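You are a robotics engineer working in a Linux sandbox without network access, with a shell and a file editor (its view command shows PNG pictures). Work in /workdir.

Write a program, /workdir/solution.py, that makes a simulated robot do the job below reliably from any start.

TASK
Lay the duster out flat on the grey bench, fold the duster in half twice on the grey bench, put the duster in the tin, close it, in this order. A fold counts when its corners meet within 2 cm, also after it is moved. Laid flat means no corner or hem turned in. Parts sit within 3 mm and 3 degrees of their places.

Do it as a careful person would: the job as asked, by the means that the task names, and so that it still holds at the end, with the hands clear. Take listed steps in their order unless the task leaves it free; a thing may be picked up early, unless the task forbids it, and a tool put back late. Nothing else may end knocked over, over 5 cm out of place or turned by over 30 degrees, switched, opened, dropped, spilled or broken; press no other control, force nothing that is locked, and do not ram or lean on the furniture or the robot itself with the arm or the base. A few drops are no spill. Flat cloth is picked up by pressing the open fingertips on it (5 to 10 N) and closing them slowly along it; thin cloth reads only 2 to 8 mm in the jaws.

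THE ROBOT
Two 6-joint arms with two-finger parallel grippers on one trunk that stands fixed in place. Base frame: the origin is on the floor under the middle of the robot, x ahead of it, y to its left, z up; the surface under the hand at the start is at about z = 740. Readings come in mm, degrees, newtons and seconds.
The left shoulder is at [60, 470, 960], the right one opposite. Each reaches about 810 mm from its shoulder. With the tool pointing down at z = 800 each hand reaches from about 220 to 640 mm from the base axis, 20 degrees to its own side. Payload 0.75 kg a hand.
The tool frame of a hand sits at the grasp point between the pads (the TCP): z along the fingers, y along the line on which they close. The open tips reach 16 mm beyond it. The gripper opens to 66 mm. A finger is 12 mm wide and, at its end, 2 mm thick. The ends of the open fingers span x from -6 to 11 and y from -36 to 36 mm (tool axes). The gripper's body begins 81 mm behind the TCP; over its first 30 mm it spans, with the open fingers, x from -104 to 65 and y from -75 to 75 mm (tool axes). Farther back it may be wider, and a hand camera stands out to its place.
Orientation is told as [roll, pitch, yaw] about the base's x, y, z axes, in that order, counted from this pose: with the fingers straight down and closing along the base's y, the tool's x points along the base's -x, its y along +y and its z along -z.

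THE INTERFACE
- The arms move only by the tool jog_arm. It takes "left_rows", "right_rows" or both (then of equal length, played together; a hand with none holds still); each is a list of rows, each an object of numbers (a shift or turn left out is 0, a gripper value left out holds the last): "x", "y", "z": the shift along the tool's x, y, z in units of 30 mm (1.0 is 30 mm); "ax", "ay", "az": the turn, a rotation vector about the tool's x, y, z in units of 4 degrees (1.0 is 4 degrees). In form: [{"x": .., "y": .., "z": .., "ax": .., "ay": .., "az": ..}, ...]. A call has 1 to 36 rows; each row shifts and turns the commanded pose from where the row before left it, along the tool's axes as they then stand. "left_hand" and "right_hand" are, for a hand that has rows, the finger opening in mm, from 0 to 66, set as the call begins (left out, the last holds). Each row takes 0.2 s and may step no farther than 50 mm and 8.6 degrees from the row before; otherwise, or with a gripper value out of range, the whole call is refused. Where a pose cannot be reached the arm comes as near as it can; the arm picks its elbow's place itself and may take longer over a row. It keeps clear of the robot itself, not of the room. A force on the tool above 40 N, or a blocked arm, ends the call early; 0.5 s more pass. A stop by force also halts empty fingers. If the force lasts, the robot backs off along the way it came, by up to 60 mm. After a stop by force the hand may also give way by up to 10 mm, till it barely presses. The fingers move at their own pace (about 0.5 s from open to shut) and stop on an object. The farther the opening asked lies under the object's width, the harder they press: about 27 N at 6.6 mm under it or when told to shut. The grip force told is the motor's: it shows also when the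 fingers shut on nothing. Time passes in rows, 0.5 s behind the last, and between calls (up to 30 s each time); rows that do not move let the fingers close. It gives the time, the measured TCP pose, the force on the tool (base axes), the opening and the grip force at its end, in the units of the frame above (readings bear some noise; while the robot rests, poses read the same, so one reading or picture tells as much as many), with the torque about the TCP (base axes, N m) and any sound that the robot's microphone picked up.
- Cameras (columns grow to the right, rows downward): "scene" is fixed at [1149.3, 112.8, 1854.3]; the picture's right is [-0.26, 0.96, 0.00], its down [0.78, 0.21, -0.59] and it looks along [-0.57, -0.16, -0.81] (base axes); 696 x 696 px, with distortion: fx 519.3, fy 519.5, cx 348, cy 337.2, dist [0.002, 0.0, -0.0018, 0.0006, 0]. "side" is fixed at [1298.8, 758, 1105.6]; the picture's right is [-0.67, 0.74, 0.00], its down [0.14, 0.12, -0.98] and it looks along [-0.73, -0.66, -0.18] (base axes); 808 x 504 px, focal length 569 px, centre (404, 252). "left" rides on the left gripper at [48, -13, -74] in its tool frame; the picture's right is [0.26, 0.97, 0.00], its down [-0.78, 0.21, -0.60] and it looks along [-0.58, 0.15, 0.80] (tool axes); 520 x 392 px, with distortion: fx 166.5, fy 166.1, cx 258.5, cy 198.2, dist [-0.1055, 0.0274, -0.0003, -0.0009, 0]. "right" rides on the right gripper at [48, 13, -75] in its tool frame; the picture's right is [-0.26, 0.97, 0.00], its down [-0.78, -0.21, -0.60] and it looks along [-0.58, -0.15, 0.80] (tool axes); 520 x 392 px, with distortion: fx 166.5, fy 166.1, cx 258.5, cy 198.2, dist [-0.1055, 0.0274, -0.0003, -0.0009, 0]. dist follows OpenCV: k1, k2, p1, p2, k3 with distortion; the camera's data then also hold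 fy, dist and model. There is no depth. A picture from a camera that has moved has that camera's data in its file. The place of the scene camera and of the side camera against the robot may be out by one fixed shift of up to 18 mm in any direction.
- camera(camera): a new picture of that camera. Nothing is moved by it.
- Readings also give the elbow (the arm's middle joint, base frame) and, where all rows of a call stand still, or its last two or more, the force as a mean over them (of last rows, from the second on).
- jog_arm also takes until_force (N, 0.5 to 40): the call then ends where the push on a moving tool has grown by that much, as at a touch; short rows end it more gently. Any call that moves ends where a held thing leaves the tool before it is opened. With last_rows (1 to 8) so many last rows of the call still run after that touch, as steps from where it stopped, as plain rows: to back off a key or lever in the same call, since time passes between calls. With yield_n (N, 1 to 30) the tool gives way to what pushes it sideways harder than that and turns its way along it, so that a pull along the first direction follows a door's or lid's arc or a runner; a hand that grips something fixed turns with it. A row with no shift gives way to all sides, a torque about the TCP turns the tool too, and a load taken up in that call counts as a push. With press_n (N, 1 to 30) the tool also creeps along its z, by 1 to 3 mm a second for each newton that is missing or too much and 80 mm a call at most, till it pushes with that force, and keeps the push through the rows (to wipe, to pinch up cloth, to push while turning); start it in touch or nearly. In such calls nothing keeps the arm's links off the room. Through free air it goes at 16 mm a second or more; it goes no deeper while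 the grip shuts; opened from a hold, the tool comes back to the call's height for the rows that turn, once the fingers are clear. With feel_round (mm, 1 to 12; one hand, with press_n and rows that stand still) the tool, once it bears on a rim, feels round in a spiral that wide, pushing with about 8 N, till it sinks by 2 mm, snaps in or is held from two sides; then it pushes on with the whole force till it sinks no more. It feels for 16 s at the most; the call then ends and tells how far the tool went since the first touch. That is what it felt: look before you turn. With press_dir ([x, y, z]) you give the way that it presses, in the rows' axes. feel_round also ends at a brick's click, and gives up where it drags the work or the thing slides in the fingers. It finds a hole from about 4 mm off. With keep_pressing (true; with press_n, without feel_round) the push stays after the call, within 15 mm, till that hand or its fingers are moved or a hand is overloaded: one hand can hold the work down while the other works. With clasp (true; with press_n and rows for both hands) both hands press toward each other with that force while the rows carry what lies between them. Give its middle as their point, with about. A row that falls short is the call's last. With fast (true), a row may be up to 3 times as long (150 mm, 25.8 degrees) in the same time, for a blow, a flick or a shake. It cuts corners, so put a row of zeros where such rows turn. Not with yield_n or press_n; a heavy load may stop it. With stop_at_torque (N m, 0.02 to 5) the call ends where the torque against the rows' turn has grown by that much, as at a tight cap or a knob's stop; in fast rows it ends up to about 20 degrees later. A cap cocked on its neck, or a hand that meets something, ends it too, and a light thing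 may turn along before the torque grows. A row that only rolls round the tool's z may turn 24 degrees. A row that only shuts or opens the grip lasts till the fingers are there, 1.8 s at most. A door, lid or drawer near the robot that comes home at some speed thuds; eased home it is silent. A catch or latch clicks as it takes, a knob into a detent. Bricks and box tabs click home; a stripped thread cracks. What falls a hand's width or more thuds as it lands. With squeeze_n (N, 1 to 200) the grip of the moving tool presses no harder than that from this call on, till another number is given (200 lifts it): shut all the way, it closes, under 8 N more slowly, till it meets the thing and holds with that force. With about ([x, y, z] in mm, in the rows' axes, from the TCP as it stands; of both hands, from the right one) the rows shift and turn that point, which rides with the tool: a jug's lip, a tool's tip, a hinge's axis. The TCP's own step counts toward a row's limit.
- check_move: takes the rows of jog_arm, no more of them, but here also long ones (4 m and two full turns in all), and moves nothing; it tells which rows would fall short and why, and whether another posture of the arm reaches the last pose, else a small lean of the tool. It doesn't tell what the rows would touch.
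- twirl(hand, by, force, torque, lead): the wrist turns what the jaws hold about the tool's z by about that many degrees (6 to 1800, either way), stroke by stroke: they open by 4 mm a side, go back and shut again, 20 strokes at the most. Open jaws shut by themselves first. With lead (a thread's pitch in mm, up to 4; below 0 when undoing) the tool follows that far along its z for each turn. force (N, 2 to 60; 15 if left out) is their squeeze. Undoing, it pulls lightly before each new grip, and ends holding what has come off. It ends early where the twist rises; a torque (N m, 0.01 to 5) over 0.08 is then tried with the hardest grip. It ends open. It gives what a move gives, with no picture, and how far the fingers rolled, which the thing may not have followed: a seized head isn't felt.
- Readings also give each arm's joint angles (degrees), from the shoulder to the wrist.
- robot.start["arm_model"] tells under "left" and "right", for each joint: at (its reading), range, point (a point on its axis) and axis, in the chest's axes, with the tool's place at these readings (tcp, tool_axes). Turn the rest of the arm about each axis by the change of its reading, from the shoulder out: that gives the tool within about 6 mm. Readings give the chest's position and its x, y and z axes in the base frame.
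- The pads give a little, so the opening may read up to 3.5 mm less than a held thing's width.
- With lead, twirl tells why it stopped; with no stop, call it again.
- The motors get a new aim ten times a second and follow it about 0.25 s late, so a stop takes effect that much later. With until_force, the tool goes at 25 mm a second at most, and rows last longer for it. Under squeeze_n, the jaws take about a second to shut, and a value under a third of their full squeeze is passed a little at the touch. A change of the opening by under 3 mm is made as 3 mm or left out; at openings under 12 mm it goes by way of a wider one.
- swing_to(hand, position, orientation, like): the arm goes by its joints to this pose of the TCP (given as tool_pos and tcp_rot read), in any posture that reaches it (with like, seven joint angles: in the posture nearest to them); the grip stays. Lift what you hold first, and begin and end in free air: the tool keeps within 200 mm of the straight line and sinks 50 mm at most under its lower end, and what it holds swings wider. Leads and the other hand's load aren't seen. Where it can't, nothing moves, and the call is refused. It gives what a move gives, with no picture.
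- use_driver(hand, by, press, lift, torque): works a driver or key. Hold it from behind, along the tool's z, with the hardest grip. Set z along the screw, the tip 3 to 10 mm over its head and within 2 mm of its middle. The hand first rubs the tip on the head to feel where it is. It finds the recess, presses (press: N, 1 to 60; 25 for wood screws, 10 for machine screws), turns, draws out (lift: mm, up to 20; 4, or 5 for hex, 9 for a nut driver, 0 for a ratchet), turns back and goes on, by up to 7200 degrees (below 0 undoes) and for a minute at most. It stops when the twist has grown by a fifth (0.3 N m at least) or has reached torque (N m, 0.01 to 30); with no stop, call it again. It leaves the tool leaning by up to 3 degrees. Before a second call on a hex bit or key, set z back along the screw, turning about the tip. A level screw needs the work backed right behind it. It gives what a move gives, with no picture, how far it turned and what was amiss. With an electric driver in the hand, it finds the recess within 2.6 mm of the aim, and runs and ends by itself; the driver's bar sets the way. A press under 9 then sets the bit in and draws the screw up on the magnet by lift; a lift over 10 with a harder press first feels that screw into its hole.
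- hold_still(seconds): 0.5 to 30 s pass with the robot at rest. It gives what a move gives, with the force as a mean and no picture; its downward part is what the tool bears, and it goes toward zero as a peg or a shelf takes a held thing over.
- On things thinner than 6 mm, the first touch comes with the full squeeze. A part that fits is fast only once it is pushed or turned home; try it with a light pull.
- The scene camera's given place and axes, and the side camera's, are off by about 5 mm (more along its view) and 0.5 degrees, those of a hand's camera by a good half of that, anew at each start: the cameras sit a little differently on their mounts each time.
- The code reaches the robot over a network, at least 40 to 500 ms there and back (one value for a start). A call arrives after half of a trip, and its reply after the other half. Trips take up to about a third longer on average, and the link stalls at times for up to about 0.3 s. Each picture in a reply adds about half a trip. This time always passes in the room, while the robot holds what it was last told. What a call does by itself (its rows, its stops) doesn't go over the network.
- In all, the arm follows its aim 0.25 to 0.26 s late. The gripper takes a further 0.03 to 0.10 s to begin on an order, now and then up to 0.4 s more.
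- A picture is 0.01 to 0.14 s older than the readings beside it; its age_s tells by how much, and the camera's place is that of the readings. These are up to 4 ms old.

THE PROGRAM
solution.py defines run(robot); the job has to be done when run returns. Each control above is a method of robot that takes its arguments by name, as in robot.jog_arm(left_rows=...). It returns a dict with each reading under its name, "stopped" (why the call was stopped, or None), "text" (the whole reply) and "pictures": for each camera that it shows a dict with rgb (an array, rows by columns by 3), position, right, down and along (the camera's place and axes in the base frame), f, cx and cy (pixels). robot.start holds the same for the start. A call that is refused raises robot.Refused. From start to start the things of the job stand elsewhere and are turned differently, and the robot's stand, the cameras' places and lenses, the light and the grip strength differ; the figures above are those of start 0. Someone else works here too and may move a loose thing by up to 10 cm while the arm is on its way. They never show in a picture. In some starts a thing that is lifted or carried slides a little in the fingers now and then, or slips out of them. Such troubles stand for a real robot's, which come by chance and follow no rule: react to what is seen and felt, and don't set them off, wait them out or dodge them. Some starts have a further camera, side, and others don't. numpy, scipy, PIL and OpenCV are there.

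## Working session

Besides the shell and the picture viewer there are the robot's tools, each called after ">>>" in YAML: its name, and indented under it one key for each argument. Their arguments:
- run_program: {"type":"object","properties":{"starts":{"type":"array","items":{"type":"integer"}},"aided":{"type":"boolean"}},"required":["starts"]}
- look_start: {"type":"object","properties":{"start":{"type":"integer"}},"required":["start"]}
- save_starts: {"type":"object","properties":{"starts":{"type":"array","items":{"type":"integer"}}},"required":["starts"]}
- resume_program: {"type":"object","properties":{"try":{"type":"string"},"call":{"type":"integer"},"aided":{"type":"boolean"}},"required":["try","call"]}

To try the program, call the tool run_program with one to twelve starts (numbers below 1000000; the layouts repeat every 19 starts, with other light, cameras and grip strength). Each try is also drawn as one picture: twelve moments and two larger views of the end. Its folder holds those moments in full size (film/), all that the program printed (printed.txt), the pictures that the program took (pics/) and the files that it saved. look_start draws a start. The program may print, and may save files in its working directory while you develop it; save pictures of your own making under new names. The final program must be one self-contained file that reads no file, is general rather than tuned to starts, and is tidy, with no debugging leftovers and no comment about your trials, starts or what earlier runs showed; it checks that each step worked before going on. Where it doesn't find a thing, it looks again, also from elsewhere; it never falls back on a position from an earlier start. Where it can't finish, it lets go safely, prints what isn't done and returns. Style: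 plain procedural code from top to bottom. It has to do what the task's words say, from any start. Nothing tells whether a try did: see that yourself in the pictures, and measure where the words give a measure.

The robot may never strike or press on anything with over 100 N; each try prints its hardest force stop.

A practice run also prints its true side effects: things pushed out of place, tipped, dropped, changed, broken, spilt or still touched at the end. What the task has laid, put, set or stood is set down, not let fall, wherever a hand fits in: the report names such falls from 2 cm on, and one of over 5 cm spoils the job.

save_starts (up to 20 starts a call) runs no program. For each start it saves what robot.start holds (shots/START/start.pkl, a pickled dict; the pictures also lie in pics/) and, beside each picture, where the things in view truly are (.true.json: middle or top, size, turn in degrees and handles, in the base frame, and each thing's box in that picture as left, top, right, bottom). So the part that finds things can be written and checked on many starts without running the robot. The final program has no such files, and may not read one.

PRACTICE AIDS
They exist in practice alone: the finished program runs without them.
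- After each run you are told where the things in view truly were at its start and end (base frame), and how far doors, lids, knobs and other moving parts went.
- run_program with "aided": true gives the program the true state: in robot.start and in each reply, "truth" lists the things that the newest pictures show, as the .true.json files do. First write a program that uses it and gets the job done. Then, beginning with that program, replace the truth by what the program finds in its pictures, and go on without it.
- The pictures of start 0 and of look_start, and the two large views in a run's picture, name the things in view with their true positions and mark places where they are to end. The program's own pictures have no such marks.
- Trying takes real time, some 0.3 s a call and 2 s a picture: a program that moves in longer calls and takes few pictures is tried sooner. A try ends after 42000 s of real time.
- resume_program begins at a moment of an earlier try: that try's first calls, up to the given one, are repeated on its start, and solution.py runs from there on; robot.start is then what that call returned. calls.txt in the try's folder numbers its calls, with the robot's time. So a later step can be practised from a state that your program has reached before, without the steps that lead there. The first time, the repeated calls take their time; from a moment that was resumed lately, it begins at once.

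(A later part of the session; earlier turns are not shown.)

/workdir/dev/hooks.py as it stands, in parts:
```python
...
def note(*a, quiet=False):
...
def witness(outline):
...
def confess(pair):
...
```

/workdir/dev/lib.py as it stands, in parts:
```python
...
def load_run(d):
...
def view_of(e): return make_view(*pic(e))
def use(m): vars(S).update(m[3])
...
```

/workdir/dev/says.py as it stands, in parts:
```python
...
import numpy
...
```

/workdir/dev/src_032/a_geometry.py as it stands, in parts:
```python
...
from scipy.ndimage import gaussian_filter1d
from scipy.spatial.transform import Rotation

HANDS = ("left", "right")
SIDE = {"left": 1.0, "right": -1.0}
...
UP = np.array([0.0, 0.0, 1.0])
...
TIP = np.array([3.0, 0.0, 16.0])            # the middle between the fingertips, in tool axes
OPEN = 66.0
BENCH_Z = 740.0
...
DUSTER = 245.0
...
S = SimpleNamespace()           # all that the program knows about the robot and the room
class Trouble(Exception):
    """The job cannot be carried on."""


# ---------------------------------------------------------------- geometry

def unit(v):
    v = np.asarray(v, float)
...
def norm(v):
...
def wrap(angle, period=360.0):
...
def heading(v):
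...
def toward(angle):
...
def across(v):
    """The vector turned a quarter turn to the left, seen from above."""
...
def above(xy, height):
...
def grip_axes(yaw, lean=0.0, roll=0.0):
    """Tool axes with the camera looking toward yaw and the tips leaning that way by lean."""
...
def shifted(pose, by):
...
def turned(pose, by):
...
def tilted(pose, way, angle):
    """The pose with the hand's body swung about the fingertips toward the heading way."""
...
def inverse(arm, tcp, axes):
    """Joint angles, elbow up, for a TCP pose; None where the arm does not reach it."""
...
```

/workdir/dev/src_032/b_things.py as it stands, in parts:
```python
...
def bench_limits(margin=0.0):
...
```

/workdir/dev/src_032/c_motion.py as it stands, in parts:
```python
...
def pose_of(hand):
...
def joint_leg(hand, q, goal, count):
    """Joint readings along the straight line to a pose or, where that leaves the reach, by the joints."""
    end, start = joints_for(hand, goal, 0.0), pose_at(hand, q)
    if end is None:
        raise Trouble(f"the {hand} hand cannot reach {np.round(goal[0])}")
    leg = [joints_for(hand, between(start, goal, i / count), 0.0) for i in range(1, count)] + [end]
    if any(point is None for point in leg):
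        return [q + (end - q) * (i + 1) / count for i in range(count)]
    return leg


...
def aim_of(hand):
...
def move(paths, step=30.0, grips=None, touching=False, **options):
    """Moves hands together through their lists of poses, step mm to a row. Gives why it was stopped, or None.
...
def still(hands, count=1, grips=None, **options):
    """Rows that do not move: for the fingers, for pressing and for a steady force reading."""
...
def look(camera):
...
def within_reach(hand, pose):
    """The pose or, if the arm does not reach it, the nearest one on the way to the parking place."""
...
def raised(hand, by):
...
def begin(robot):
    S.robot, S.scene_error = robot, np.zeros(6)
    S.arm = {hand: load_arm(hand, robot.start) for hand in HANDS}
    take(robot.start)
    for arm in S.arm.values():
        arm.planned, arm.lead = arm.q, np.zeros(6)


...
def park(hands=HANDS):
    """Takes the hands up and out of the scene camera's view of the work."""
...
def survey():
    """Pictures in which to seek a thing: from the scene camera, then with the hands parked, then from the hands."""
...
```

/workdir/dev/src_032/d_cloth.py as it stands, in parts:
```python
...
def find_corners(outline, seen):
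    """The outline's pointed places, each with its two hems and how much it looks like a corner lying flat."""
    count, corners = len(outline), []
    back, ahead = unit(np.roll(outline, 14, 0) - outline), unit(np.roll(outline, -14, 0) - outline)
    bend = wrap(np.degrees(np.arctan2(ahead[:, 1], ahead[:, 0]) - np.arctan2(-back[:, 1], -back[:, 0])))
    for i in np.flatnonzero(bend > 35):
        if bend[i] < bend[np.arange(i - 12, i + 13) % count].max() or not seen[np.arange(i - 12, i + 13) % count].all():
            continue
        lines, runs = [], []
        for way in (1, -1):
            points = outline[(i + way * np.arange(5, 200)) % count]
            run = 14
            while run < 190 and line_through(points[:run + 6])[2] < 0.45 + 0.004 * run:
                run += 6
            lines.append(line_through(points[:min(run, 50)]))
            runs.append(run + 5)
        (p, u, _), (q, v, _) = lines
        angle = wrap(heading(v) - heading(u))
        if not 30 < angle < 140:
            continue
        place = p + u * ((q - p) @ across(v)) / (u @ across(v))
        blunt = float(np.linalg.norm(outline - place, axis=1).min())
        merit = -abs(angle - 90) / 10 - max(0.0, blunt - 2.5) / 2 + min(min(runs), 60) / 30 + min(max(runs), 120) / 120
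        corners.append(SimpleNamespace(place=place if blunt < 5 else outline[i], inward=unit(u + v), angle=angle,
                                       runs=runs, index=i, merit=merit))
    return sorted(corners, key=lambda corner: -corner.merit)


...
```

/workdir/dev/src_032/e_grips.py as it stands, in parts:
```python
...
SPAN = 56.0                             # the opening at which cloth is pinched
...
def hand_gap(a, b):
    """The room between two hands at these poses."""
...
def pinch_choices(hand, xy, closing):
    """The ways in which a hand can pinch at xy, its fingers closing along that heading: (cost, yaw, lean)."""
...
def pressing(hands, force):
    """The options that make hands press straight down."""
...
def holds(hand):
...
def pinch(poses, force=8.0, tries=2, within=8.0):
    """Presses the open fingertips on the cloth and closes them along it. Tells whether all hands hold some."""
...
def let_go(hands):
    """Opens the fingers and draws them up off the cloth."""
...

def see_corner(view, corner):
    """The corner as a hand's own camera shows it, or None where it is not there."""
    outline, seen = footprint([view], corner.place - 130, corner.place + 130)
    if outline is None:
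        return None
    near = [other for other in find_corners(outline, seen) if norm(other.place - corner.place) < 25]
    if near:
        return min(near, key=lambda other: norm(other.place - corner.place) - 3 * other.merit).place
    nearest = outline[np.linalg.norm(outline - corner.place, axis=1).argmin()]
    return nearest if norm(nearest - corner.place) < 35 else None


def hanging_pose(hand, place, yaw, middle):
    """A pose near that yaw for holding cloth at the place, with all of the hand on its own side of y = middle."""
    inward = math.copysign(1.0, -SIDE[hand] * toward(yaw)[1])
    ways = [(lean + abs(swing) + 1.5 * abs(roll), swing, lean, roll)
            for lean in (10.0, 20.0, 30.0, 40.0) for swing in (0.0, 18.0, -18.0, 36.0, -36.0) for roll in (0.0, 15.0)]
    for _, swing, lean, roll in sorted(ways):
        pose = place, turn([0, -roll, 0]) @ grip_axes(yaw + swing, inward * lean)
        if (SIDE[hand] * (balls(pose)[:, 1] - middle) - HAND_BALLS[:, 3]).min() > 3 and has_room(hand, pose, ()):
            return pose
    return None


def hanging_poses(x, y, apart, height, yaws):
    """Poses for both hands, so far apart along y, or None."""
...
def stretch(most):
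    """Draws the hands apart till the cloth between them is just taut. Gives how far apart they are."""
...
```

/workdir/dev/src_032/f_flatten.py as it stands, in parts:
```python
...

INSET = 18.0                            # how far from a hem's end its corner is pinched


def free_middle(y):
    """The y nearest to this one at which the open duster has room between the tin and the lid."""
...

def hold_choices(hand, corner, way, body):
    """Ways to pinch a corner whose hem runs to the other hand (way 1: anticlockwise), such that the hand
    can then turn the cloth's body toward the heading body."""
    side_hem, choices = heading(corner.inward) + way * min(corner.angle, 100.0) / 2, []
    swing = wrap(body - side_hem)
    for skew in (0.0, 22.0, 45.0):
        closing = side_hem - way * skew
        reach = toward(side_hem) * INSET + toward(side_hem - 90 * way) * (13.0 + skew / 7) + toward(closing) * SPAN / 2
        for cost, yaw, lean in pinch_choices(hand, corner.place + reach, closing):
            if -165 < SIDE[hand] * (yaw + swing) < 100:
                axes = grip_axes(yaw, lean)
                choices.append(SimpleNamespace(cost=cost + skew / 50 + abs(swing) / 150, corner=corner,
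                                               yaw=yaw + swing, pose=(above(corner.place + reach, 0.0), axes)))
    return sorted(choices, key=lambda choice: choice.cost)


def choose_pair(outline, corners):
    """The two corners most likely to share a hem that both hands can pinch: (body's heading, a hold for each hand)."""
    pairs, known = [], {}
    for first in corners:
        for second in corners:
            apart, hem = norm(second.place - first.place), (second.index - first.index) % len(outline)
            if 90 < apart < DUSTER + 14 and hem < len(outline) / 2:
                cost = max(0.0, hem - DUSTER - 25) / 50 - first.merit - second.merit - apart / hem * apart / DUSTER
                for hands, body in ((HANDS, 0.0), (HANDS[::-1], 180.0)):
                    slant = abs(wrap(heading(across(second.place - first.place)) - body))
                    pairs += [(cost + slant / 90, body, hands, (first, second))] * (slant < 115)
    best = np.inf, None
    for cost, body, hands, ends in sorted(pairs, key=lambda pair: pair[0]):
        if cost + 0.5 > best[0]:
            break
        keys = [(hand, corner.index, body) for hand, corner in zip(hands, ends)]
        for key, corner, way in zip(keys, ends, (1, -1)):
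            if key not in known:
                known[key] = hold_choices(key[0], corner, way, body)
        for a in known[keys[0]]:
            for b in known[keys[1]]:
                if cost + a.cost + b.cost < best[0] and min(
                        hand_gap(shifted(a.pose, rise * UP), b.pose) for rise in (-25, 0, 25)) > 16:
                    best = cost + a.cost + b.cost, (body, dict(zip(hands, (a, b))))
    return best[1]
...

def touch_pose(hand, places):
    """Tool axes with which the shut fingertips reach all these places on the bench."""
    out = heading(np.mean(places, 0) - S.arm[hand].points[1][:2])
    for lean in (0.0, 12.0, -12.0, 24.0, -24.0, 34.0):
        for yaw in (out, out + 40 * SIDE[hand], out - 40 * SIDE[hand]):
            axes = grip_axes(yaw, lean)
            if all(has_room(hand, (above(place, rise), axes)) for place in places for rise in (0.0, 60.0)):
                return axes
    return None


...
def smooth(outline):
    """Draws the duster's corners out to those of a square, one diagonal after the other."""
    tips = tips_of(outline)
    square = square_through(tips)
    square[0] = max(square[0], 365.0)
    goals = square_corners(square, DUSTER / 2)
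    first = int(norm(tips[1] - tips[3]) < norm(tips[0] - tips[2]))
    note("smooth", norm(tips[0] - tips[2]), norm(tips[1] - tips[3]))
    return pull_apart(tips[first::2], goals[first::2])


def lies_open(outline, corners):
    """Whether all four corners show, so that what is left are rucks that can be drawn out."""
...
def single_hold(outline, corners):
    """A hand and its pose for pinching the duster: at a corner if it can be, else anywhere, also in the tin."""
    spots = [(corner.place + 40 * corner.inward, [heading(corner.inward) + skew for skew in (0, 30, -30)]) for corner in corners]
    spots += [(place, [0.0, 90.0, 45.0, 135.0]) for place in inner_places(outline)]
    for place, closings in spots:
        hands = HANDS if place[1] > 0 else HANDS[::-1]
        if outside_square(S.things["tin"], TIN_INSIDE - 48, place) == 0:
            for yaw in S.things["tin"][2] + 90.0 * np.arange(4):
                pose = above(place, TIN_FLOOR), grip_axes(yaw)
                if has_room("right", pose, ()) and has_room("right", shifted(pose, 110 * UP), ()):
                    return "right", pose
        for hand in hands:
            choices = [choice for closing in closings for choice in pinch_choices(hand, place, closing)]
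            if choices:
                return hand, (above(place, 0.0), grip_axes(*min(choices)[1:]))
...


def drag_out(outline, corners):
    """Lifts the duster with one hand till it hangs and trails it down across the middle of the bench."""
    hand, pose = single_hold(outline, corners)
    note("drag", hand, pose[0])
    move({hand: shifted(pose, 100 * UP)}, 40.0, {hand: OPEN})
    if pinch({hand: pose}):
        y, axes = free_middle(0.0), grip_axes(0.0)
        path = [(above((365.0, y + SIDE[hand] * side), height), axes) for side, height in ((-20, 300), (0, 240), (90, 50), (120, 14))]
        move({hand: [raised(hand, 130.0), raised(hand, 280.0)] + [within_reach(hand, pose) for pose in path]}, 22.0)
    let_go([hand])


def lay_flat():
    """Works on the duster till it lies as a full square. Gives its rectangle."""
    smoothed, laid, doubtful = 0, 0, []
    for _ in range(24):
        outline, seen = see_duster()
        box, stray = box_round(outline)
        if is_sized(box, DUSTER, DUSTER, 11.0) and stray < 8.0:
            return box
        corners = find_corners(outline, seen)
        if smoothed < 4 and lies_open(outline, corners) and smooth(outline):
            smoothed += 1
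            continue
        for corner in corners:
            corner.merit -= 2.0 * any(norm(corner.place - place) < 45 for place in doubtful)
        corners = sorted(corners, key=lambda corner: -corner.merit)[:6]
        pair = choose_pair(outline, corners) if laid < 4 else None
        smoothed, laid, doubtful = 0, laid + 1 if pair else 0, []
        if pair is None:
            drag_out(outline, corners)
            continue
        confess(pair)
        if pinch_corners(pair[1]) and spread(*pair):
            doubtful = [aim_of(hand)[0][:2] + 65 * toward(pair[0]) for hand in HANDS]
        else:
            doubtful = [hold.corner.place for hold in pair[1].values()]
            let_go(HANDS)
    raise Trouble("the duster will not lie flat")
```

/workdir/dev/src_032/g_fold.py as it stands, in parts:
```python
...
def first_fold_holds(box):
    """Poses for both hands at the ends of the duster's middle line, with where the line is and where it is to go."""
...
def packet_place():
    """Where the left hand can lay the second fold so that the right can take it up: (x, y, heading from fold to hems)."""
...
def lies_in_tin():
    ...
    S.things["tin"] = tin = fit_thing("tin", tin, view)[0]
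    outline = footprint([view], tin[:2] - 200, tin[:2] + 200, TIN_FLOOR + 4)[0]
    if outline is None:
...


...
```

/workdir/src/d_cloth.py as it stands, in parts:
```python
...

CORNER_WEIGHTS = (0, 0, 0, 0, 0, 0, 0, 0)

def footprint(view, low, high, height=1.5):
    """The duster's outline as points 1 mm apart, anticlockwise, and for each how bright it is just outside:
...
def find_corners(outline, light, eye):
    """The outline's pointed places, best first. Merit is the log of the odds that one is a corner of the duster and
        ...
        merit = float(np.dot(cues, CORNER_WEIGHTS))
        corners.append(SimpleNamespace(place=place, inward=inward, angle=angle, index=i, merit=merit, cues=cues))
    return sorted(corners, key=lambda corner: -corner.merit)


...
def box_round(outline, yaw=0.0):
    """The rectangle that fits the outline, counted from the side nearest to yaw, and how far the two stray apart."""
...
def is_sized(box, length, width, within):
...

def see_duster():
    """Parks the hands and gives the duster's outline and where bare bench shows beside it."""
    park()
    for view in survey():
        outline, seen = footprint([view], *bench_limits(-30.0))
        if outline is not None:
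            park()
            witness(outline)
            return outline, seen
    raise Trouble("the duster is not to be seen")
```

```bash
cd /workdir && python3 - <<'EOF'
p='src/d_cloth.py'; s=open(p).read()
s=s.replace('CORNER_WEIGHTS = (0, 0, 0, 0, 0, 0, 0, 0)','CORNER_WEIGHTS = (-0.08, -0.38, 0.013, 0.007, 2.6, 0.028, -0.9, -5.1)')
s=s.replace(', merit=merit, cues=cues))',', merit=merit))')
a=s.index('def see_duster')
s=s[:a]+'''def see_duster():
    """Parks the hands and gives the duster's outline and its corners."""
    park()
    for view in survey():
        outline, light = footprint(view, *bench_limits(-30.0))
        if outline is not None:
            park()
            witness(outline)
            return outline, find_corners(outline, light, view.place)
    raise Trouble("the duster is not to be seen")
'''
open(p,'w').write(s)

p='src/e_grips.py'; s=open(p).read()
a=s.index('def see_corner'); b=s.index('def hanging_pose(')
s=s[:a]+'''def set_down(hands):
    """Lowers what the hands hold to the bench, lets go and draws them up."""
    holding = [hand for hand in hands if holds(hand) and aim_of(hand)[0][2] > BENCH_Z + 20]
    if holding:
        move({hand: within_reach(hand, (above(aim_of(hand)[0], 12.0), aim_of(hand)[1])) for hand in holding}, 16.0)
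    let_go(hands)


def see_corner(view, corner):
    """The corner as a hand's own camera shows it, or None where it is not there."""
    outline, light = footprint(view, corner.place - 130, corner.place + 130)
    if outline is None:
        return None
    near = [other for other in find_corners(outline, light, view.place)
            if norm(other.place - corner.place) < 25 and light[other.index] > 0.45]
    if near:
        return min(near, key=lambda other: norm(other.place - corner.place) - 3 * other.merit).place
    nearest = outline[np.linalg.norm(outline - corner.place, axis=1).argmin()]
    return nearest if norm(nearest - corner.place) < 60 else None


'''+s[b:]
open(p,'w').write(s)

p='src/f_flatten.py'; s=open(p).read()
s=s.replace('''INSET = 18.0                            # how far from a hem's end its corner is pinched


''','')
a=s.index('def hold_choices'); b=s.index('def touch_pose')
s=s[:a]+'''def hold_choices(hand, corner, way, body):
    """Ways to pinch a corner whose hem runs to the other hand (way 1: anticlockwise), such that the hand can then
    turn the cloth's body toward the heading body. One fingertip stands just off that hem, so that no flap is left over."""
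    angle, choices = float(np.clip(corner.angle, 40.0, 100.0)), []
    side_hem = heading(corner.inward) + way * angle / 2
    swing = wrap(body - side_hem)
    for skew in (0.0, angle / 4, angle / 2):
        closing = side_hem - way * skew
        on_hem = corner.place + toward(side_hem - way * angle) * (13.0 - skew / 6) / toward(angle)[1]
        place = on_hem + toward(closing) * (SPAN / 2 - 6.0)
        choices += [SimpleNamespace(cost=cost + skew / 50 + abs(swing) / 150, corner=corner, yaw=yaw + swing,
                                    pose=(above(place, 0.0), grip_axes(yaw, lean)))
                    for cost, yaw, lean in pinch_choices(hand, place, closing) if -165 < SIDE[hand] * (yaw + swing) < 100]
    return sorted(choices, key=lambda choice: choice.cost)


def pair_worth(first, second, between_them):
    """What it is worth to lift the duster by two corners with so much outline between them:
    most where they are likely to share a hem, and more the farther apart they lie."""
    apart, real = norm(second.place - first.place), expit([first.merit, second.merit])
    share_hem = expit(0.8 * np.log(real).sum() - 0.06 * max(0.0, between_them - DUSTER - 5)
                      - 0.16 * max(0.0, apart - DUSTER) + 0.014 * apart - 1.7)
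    return 6.0 * share_hem + real.sum() + min(apart, 280.0) / 80


def choose_pair(outline, corners):
    """The best two corners that both hands can pinch: (heading of the cloth's body, a hold for each hand), or None."""
    pairs, known = [], {}
    for first, second in itertools.permutations(corners, 2):
        between_them = (second.index - first.index) % len(outline)
        if norm(second.place - first.place) > 90 and between_them < 0.55 * len(outline):
            for hands, body in ((HANDS, 0.0), (HANDS[::-1], 180.0)):
                slant = abs(wrap(heading(across(second.place - first.place)) - body))
                if slant < 115:
                    pairs.append((slant / 120 - pair_worth(first, second, between_them), body, hands, (first, second)))
    best = np.inf, None
    for cost, body, hands, ends in sorted(pairs, key=lambda pair: pair[0]):
        if cost + 0.3 > best[0]:
            break
        keys = [(hand, corner.index, body) for hand, corner in zip(hands, ends)]
        for key, corner, way in zip(keys, ends, (1, -1)):
            if key not in known:
                known[key] = hold_choices(key[0], corner, way, body)
        for a, b in itertools.product(known[keys[0]], known[keys[1]]):
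            total = cost + (a.cost + b.cost) / 2
            if total < best[0] and min(hand_gap(shifted(a.pose, rise * UP), b.pose) for rise in (-25, 0, 25)) > 16:
                best = total, (body, dict(zip(hands, (a, b))))
    return best[1]


def pinch_corners(grips):
    """Looks at the corners from just above and pinches them. Tells whether both hands hold cloth."""
    move({hand: shifted(grip.pose, 110 * UP) for hand, grip in grips.items()}, 40.0, {hand: OPEN for hand in grips})
    poses = {}
    for hand, grip in grips.items():
        place = see_corner(look(hand), grip.corner)
        if place is None:
            note("corner gone", hand)
            return False
        poses[hand] = shifted(grip.pose, np.r_[place - grip.corner.place, 0.0])
    return hand_gap(*poses.values()) > 6 and pinch(poses, within=6.0)


def lay_path(way, y, apart, yaws):
    """For each hand the poses with which hanging cloth is trailed down along x, as flatly as the arms allow, or None."""
    near = max(bench_limits()[0][0] - 10, 225.0)
    for far in (545.0, 520.0, 495.0, 470.0, 440.0, 400.0):
        first, last = (near, min(far, 500.0)) if way > 0 else (far, near + 60)
        path = [hanging_poses(first + share * (last - first), y, apart, height, yaws)
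                for share, height in ((0.0, 252.0), (0.2, 215.0), (0.9, 28.0), (1.0, 12.0), (1.0, 3.0))]
        if None not in path:
            return {hand: [poses[hand] for poses in path] for hand in HANDS}
    return None


def unpinch(way):
    """Opens the pressing fingers, which spreads the pleats, and strokes the hem flat with the hind fingertips."""
    move({hand: [turned(aim_of(hand), [0.0, -way * 2.0, 0.0])] * 3 for hand in HANDS}, touching=True, **pressing(HANDS, 5.0))
    still(HANDS, 3, {hand: OPEN for hand in HANDS}, **pressing(HANDS, 5.0))
    strokes = {}
    for hand in HANDS:
        place, axes = pose_of(hand)
        ahead = unit(axes[:, 1] * [1, 1, 0]) * np.sign(way * axes[0, 1])
        strokes[hand] = [within_reach(hand, (place + advance * ahead + rise * UP, aim_of(hand)[1]))
                         for advance, rise in ((0, 32), (20, 28), (20, 2))]
    move(strokes, 14.0, touching=True)
    still(HANDS, 3, **pressing(HANDS, 4.0))
    move({hand: within_reach(hand, shifted(aim_of(hand), [way * 40.0, SIDE[hand] * 8.0, 0.0])) for hand in HANDS}, 8.0,
         touching=True, **pressing(HANDS, 4.0))
    move({hand: raised(hand, 60.0) for hand in HANDS}, 15.0)


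def spread(body, grips):
    """With a corner in each hand: lifts the duster, draws its hem taut and lays it down, trailing behind the hands.
    Tells whether it could."""
    way, y, yaws = -toward(body)[0], free_middle(0.0), {hand: grips[hand].yaw for hand in HANDS}
    apart = norm((pose_of("left")[0] - pose_of("right")[0])[:2])
    hang = hanging_poses(370.0 - 70.0 * way, y, apart, 252.0, yaws)
    if hang is None:
        note("no hang", yaws, apart)
        return False
    move({hand: [raised(hand, 90.0), hang[hand]] for hand in HANDS}, 24.0)
    path = lay_path(way, y, stretch(330.0), yaws)
    if path is None:
        note("no path", yaws, apart)
        return False
    note("lay", path["left"][0][0][0], path["left"][-1][0][0], [S.arm[hand].gap for hand in HANDS], quiet=True)
    move({hand: path[hand][:-1] for hand in HANDS}, 16.0)
    move({hand: path[hand][-1] for hand in HANDS}, 8.0, touching=True)
    unpinch(way)
    return True


'''+s[b:]
s=s.replace('''    square[0] = max(square[0], 365.0)
''','''    square += np.clip([np.clip(square[0], 375.0, 440.0) - square[0], free_middle(0.0) - square[1], -wrap(square[2], 90.0)],
                      [-45.0, -15.0, -10.0], [45.0, 15.0, 10.0])
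''')
s=s.replace('''    spots = [(corner.place + 40 * corner.inward, [heading(corner.inward) + skew for skew in (0, 30, -30)]) for corner in corners]''',
'''    spots = [(corner.place + 28 * corner.inward, [heading(corner.inward) + skew for skew in (0, 30, -30)]) for corner in corners]''')
a=s.index('def drag_out')
s=s[:a]+'''def drag_out(outline, corners):
    """Lifts the duster with one hand till it hangs and trails it down along the middle of the bench."""
    hand, pose = single_hold(outline, corners)
    note("drag", hand, pose[0])
    move({hand: shifted(pose, 100 * UP)}, 40.0, {hand: OPEN})
    if pinch({hand: pose}):
        y, yaw = free_middle(0.0), -50.0 * SIDE[hand]
        path = [within_reach(hand, (above((x, y + SIDE[hand] * side), height), grip_axes(yaw, 20.0)))
                for x, side, height in ((250, -20, 280), (280, -10, 240), (470, 50, 40), (510, 60, 12))]
        move({hand: [raised(hand, 130.0), raised(hand, 260.0)] + path}, 20.0)
    set_down([hand])


def is_flat(outline):
    box, stray = box_round(outline)
    return is_sized(box, DUSTER, DUSTER, 14.0) and stray < 8.0


def lay_flat():
    """Works on the duster till it lies as a full square within both hands' reach. Gives its rectangle."""
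    areas, doubtful, failures = [], [], 0
    for _ in range(50):
        outline, corners = see_duster()
        if is_flat(outline) and first_fold_holds(box_round(outline)[0]) is not None:
            return box_round(outline)[0]
        areas.append(cv2.contourArea(outline.astype(np.float32)) / DUSTER**2)
        gaining = len(areas) < 3 or len(areas) < 7 and max(areas[-2:]) > max(areas[:-2]) + 0.02
        try:
            if gaining and lies_open(outline, corners) and smooth(outline):
                continue
            for corner in corners:
                corner.merit += S.chance.normal(0.0, 0.3) - sum(norm(corner.place - place) < 45 for place in doubtful)
            corners = sorted(corners, key=lambda corner: -corner.merit)[:7]
            pair = choose_pair(outline, corners) if failures < 3 else None
            if pair is None:
                areas, doubtful, failures = [], [], 0
                drag_out(outline, corners)
                continue
            confess(pair)
            doubtful, failures = doubtful + [hold.corner.place for hold in pair[1].values()] * 2, failures + 1
            if pinch_corners(pair[1]) and spread(*pair):
                areas, doubtful, failures = [], [aim_of(hand)[0][:2] + 35 * toward(pair[0]) for hand in HANDS], 0
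                continue
        except OutOfReach as reason:
            note(reason)
        set_down(HANDS)
    raise Trouble("the duster will not lie flat")
'''
open(p,'w').write(s)

p='src/a_geometry.py'; s=open(p).read()
s=s.replace('''    """The job cannot be carried on."""
''','''    """The job cannot be carried on."""


class OutOfReach(Trouble):
    """A move was not begun because the arm does not reach one of its poses."""
''').replace('from scipy.spatial.transform import Rotation\n','from scipy.spatial.transform import Rotation\nfrom scipy.special import expit\n')
open(p,'w').write(s)
p='src/c_motion.py'; s=open(p).read()
s=s.replace('raise Trouble(f"the {hand} hand cannot reach','raise OutOfReach(f"the {hand} hand cannot reach')
s=s.replace('S.robot, S.scene_error = robot, np.zeros(6)','S.robot, S.scene_error, S.chance = robot, np.zeros(6), np.random.default_rng(0)')
open(p,'w').write(s)
p='src/g_fold.py'; s=open(p).read()
s=s.replace('footprint([view], tin','footprint(view, tin')
open(p,'w').write(s)
EOF
grep -n "footprint(" src/*.py; python3 dev/says.py 032 8 10 4 6 | cut -c1-120 | grep -A12 -E "open (0.99|1.0|0.98)" | grep -v pair | head -70
```

```text
src/d_cloth.py:8:def footprint(view, low, high, height=1.5):
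src/d_cloth.py:122:    outline, light = footprint(look(hand), box[:2] - reach, box[:2] + reach)
src/d_cloth.py:136:        outline, light = footprint(view, *bench_limits(-30.0))
src/e_grips.py:130:    outline, light = footprint(view, corner.place - 130, corner.place + 130)
src/g_fold.py:187:    outline = footprint(view, tin[:2] - 200, tin[:2] + 200, TIN_FLOOR + 4)[0]
```

```bash
cd /workdir && cat > dev/t23.py <<'EOF'
exec(open('/workdir/dev/lib.py').read())
for st in (8,10,2,6):
    log=load_run(f'032_start{st}'); m=[e for e in log if e[0]=='mark' and e[2]=='packet'][-1]; use(m)
    c=[x for x in log if x[0]=='call' and x[1]<=m[1] and 'scene' in x[4]['pictures']][-1]; v=view_of(c)
    o,l=footprint(v,*bench_limits(-30.)); end=packet_place(); packet,stray=box_round(o,end[2]); print(st,end,packet,stray,S.things['bench'])
    into,inward=packet[2],toward(packet[2])
    pin=tilted((above(packet[:2]+30*inward,0.),grip_axes(into-90)),into,18.)
    for p in (pin,shifted(pin,70*UP),shifted(pin,35*UP)): print('  ',inverse(S.arm['left'],p[0]-p[1]@TIP,p[1]))
print(S.arm['left'].limits.T)
EOF
python3 dev/t23.py; python3 dev/strip.py 8 032_start4:160:196 032_start8:1:400:left:side 2>/dev/null; python3 dev/says.py 032 8 | cut -c1-100 | tail -12
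```

```text
8 [300. 135. 100.] [278.9 173.5 117.7 129.9 121.7] 14.491531660139481 [518.9   9.5  -0.1]
   [ 49.9  19.9 137.4  37.    6.4  41.3]
   [ 49.9   5.9 136.3  11.   20.5  67.8]
   [ 49.9  12.6 137.3  17.3  13.   61.2]
10 [300. 135. 100.] [294.2 153.2 113.4 126.4 115.9] 11.080106389125442 [525.4 -42.2   0. ]
   [ 48.8  22.4 131.5  31.6  10.4  41.9]
   [ 48.8   9.7 130.4  13.9  23.3  60.2]
   [ 48.8  15.8 131.4  19.5  16.5  54.3]
2 [300. 135. 100.] [288.6 169.8 105.1 115.7 112.7] 14.491107163333915 [480.3   6.2  -0.7]
   [ 44.9  21.6 133.6  44.5  12.8  17.4]
   [ 44.9   8.4 132.5  21.6  24.9  41.4]
   [ 44.9  14.7 133.5  29.5  18.3  32.9]
6 [300. 135. 100.] [288.2 149.9 111.9 126.7 116. ] 11.168898024847278 [526.4 -49.7  -1.3]
   [ 49.6  22.4 131.6  32.6  10.5  40.2]
   [ 49.6   9.7 130.6  14.4  23.3  59.1]
   [ 49.6  15.8 131.5  20.2  16.6  52.9]
[[-175. -104.    2. -175. -105. -175.]
 [ 175.   70.  178.  175.  126.  175.]]
 212 346s SEE [226 237] s50 a0.83 | 0.88 [184 233 244 245 298 339] top 20
 212 346s smooth 283.2 325.7
 227 370s SEE [209 222] s13 a0.81 | 0.85 [204 228 237 242 306 337] top 20
 227 370s smooth 320.9 293.0
 237 386s SEE [230 234] s5 a0.94 | 0.99 [241 244 245 247 341 350] top 11
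 237 386s smooth 324.8 334.9
 247 402s SEE [233 237] s4 a0.96 | 1.0 [243 245 246 246 341 352] top 6
 247 402s smooth 335.0 326.4
 262 425s SEE [235 237] s3 a0.97 | 1.0 [245 246 246 247 345 350] top 6
 287 465s SEE [121 240] s13 a0.50 | 0.49 [1 8 246 246 247 247] top 31
 307 493s ridge [377.3 42.6 7.7 117.6 197.1] [1 4 235 235 235 235]
 319 515s SEE [122 130] s14 a0.27 | 0.31 [14 16 38 52 53 67] top 20
```

```bash
cd /workdir && python3 dev/strip.py 6 032_start4:177:196 032_start8:287:320 032_start2:172:208 032_start6:331:365; python3 - <<'EOF'
exec(open('/workdir/dev/lib.py').read())
for st,a,b in ((4,177,196),(8,287,312),(2,172,198),(6,331,355),(10,0,0)):
    log=load_run(f'032_start{st}')
    if not a: a=[e[1] for e in log if e[0]=='mark' and e[2]=='strip'][0]; b=a+25
    print(st)
    for e in log:
        if e[0]=='note' and a<=e[1]<=b and e[2][0]!='level': print('  ',e[1],*e[2])
EOF
```

```text
4
   179 box left [402.2  38.7  -0.2 116.1 242.5] [11.9 -3.8] 0.99
   184 landed [-0.  -1.7  0. ]
   187 pinch [2.0]
   191 box left [390.3  40.    4.8 114.6 193.4] [-11.8   1.3] 0.55
   191 ridge None [  3   4 221 223 224 226]
8
   289 box left [396.3  40.7  -0.9 117.2 244.7] [ 4.9 -2.6] 0.89
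   294 landed [ 2.5 -6.8  0. ]
   299 landed [0.  2.5 0. ]
   303 pinch [1.9]
   307 box left [377.3  42.6   7.7 117.6 197.1] [-19.1   1.9] 0.79
   307 ridge [377.3  42.6   7.7 117.6 197.1] [  1   4 235 235 235 235]
   312 gripped 2.8 [  4   4 173 173 175 176]
2
   174 box left [400.7  35.1   1.3 118.8 247.6] [11.2 -1.2] 0.99
   179 landed [ 1.6 -6.   0. ]
   184 landed [1.4 3.4 0. ]
   189 landed [-1.2 -0.2  0. ]
   192 pinch [2.6]
   196 box left [387.7  39.6   1.8 123.1 183.4] [-13.    4.6] 0.75
   196 ridge [387.7  39.6   1.8 123.1 183.4] [  2   2 200 202 202 204]
6
   333 box left [393.1  39.1  -0.8 119.5 242. ] [1.7 0.4] 1.00
   338 landed [ 4.7 -2.9  0. ]
   343 landed [-0.7 -1.7  0. ]
   347 pinch [2.0]
   351 box left [386.8  39.5   5.9 121.5 177. ] [-6.3  0.4] 0.61
   351 ridge [386.8  39.5   5.9 121.5 177. ] [  2   2 201 201 201 201]
10
   184 box left [393.   38.    0.7 119.8 242. ] [-3.   0.1] 1.00
   189 landed [ 1.1 -2.6 -0. ]
   194 landed [ 2.6 -3.8  0. ]
   199 landed [-0.3  1.5 -0. ]
   202 pinch [2.1]
   206 box left [386.8  36.3   3.3 122.2 177.9] [-6.1 -1.7] 0.63
   206 ridge [386.8  36.3   3.3 122.2 177.9] [  1   3 199 200 200 201]
```

View /workdir/pics/m.png

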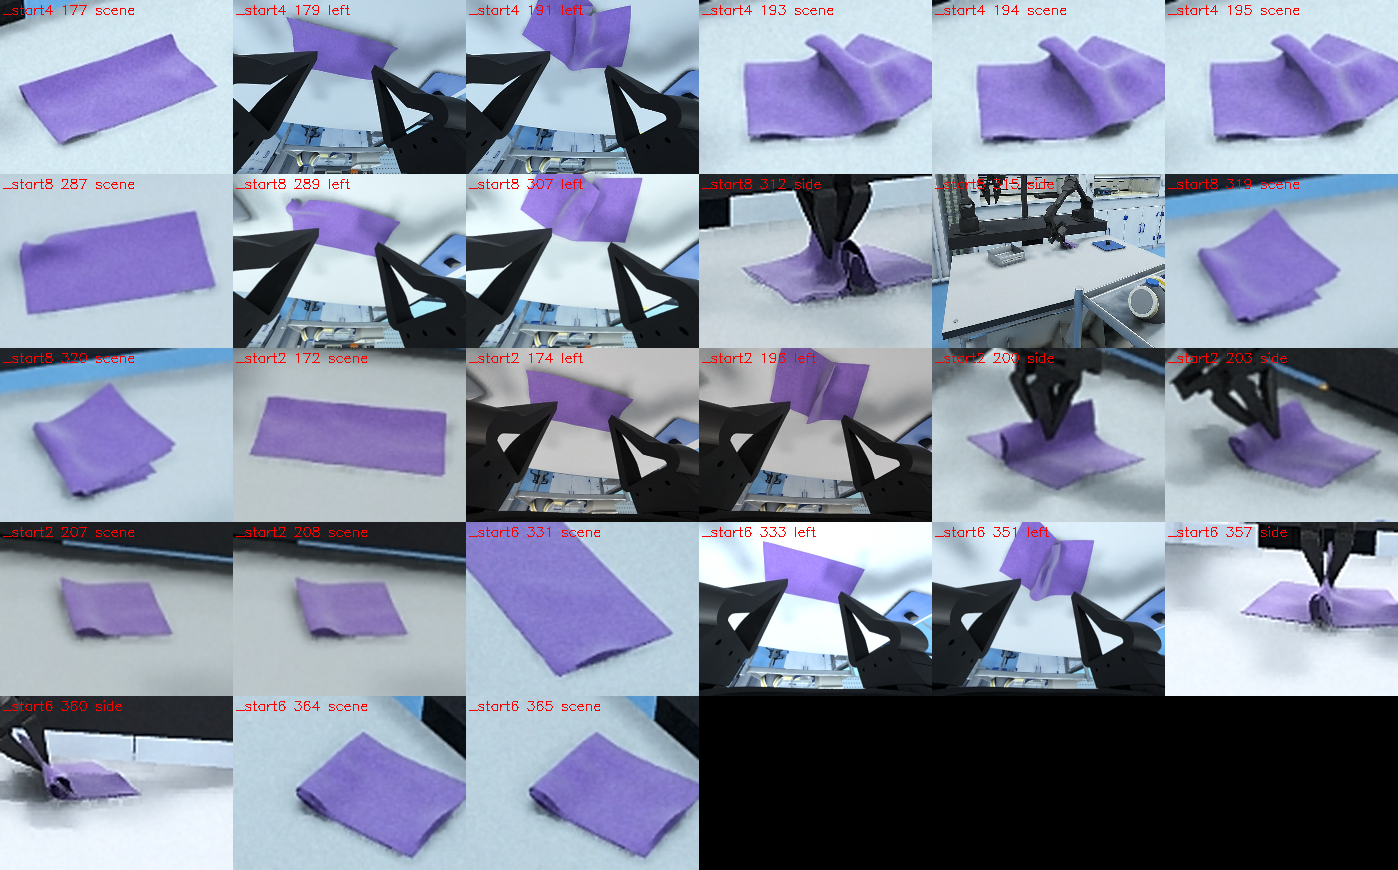

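```bash
cd /workdir && cat src/h_lid.py | sed -n 1,145p
```

```text
# ---------------------------------------------------------------- the lid

KNOB_HOLD = 14.0                        # the fingertips' height over the lid's underside when they hold its knob
SEATED = 39.5                           # how much higher the lid lies on the tin than on the bench


def holds_knob(hand):
    return 20 < S.arm[hand].gap < 36


def knob_hold(hand, goal, lift, goal_lift):
    """A pose on the lid's knob from which the hand can carry the lid to the goal, and by how much it is then turned."""
    lid, choices = S.things["lid"], []
    for lean in (0.0, 10.0, 20.0, 30.0):
        for yaw in lid[2] + 90.0 * np.arange(4):
            pose = above(lid, KNOB_HOLD + lift), grip_axes(yaw, lean)
            for spin in wrap(goal[2] - lid[2], 90.0) + np.array([0.0, 90.0, -90.0]):
                end = shifted(carried(pose, lid, np.r_[goal[:2], lid[2] + spin]), (goal_lift - lift) * UP)
                if all(has_room(hand, shifted(p, rise * UP), ()) for p in (pose, end) for rise in (0.0, 75.0)):
                    awkward = abs(wrap(yaw + 25 * SIDE[hand])) + abs(wrap(yaw + spin + 25 * SIDE[hand]))
                    choices.append((awkward + abs(spin), pose, spin))
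        if choices:
            return min(choices, key=lambda choice: choice[0])[1:]
    return None


def pick_lid(hand, goal, lift=0.0, goal_lift=0.0):
    """Grips the lid's knob. Gives the hand's pose, the lid's (x, y, yaw) and its turn on the way to the goal, or None."""
    for rise in (75.0, 45.0):
        hold = knob_hold(hand, goal, lift, goal_lift)
        if hold is None:
            return None
        clear = raised(hand, max(0.0, hold[0][0][2] + rise - aim_of(hand)[0][2]))
        move({hand: [clear, shifted(hold[0], rise * UP)]}, 40.0, {hand: OPEN})
    hold = knob_hold(hand, goal, lift, goal_lift) if see_closely(hand, "lid", lift) else None
    if hold is None or move({hand: [shifted(hold[0], 28 * UP), hold[0]]}, 10.0):
        return None
    settle({hand: hold[0]}, 1.5, 2)
    still([hand], 2, {hand: 0.0})
    if not holds_knob(hand):
        return None
    pose, lid = pose_of(hand), S.things["lid"]
    closing = unit(pose[1][:2, 1])
    lid[:2] += closing * ((pose[0][:2] - lid[:2]) @ closing)
    centred = lid.copy()
    seen = see_closely(hand, "lid", lift)
    note("knob", seen, S.things["lid"] - centred, gauge()[0], quiet=True)
    return pose, S.things["lid"].copy(), hold[1]


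def move_lid(hand, goal, lift=0.0):
    """Carries the lid to a place on the bench. Tells whether it then lies there."""
    hold = pick_lid(hand, goal, lift)
    if hold:
        pose, lid, spin = hold
        end = shifted(carried(pose, lid, np.r_[goal[:2], lid[2] + spin]), -lift * UP)
        move({hand: [shifted(pose, 18 * UP), shifted(end, (lift + 18) * UP), shifted(end, 6 * UP)]}, 25.0)
        move({hand: shifted(end, -1.5 * UP)}, 3.0)
    let_go([hand])
    park()
    locate("lid")
    note("lid moved", bool(hold), S.things["lid"][:2] - goal[:2])
    return norm((S.things["lid"] - goal)[:2]) < 25


def clear_lid():
    """Sets the lid aside, to the left, if it lies where the duster is to be spread."""
    for _ in range(5):
        if square_corners(S.things["lid"], LID_HALF)[:, 1].min() > 295:
            return
        x, y = np.clip(S.things["lid"][0], 300.0, 450.0), min(425.0, bench_limits(95.0)[1][1])
        move_lid("left", np.array([x, y, 0.0]))
    raise Trouble("the lid could not be set aside")


def passing_place():
    """A place beside the tin where both hands reach the lid."""
    return np.array([340.0, max(10.0, square_corners(S.things["tin"], TIN_HALF)[:, 1].max() + 140), S.things["tin"][2]])


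def height_seen(name, place, pose, lift=0.0):
    """How much higher than told the thing's corners are, as the right hand's camera shows them from this pose."""
    move({"right": pose}, 30.0, {"right": OPEN})
    thing, agree, heights = fit_thing(name, place, look("right"), lift, loose=True)
    note("height", name, thing - place, agree, heights)
    return heights if agree >= 16 else None


def put_lid_on():
    """Measures the tin from where the hand will let go of the lid, then fetches the lid and sets it on.
    Gives whether it is seated, or None if it never got to the tin."""
    hand = "right"
    hold = knob_hold(hand, S.things["tin"], 0.0, SEATED)
    if hold is None:
        return None
    end = shifted(carried(hold[0], S.things["lid"], np.r_[S.things["tin"][:2], S.things["lid"][2] + hold[1]]), SEATED * UP)
    lookout = shifted(end, 75 * UP)
    rim = height_seen("tin", S.things["tin"], lookout)
    move({hand: shifted(end, 45 * UP)}, 20.0)
    if rim is None or not see_closely(hand, "tin"):
        return None
    move({hand: end}, 10.0)
    see_closely(hand, "tin")
    hold = pick_lid(hand, S.things["tin"], 0.0, SEATED)
    tin = S.things["tin"]
    found, agree, _ = fit_thing("tin", tin, look("scene"))
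    note("tin again", found - tin, agree)
    if not hold or agree < 8 or norm((found - tin)[:2]) > 9:
        let_go([hand])
        return None
    pose, lid, spin = hold
    S.things["lid"] = np.r_[tin[:2], lid[2] + spin + wrap(tin[2] - lid[2] - spin, 90.0)]
    end = shifted(carried(pose, lid, S.things["lid"]), SEATED * UP)
    move({hand: [shifted(pose, (SEATED + 24) * UP), shifted(end, 24 * UP), shifted(end, 12 * UP)]}, 25.0)
    settle({hand: shifted(end, 12 * UP)}, 0.8, 3)
    move({hand: shifted(end, 1 * UP)}, 3.0, touching=True)
    still([hand], 5, **pressing([hand], 4.0))
    note("down", pose_of(hand)[0] - end[0], S.arm[hand].gap)
    still([hand], 2, {hand: OPEN})
    move({hand: raised(hand, 45.0)}, 20.0)
    top = height_seen("lid", S.things["lid"], lookout, SEATED)
    note("free", lid_on_tin())
    return top is not None and top.mean() - rim.mean() < 2.5 and np.ptp(top - rim) < 5.0


def close_tin():
    """Passes the lid from the left hand to the right and sets it on the tin, again if it does not sit."""
    for _ in range(8):
        park()
        locate("lid")
        locate("tin")
        mark("lid")
        if S.things["lid"][1] > passing_place()[1] + 40 or knob_hold("right", S.things["tin"], 0.0, SEATED) is None:
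            move_lid("left", passing_place())
            continue
        seated = put_lid_on()
        if seated:
            return
        if seated is not None:
            park()
            locate("lid", SEATED)
            move_lid("right", passing_place(), SEATED + 3)
    raise Trouble("the lid does not sit on the tin")
```

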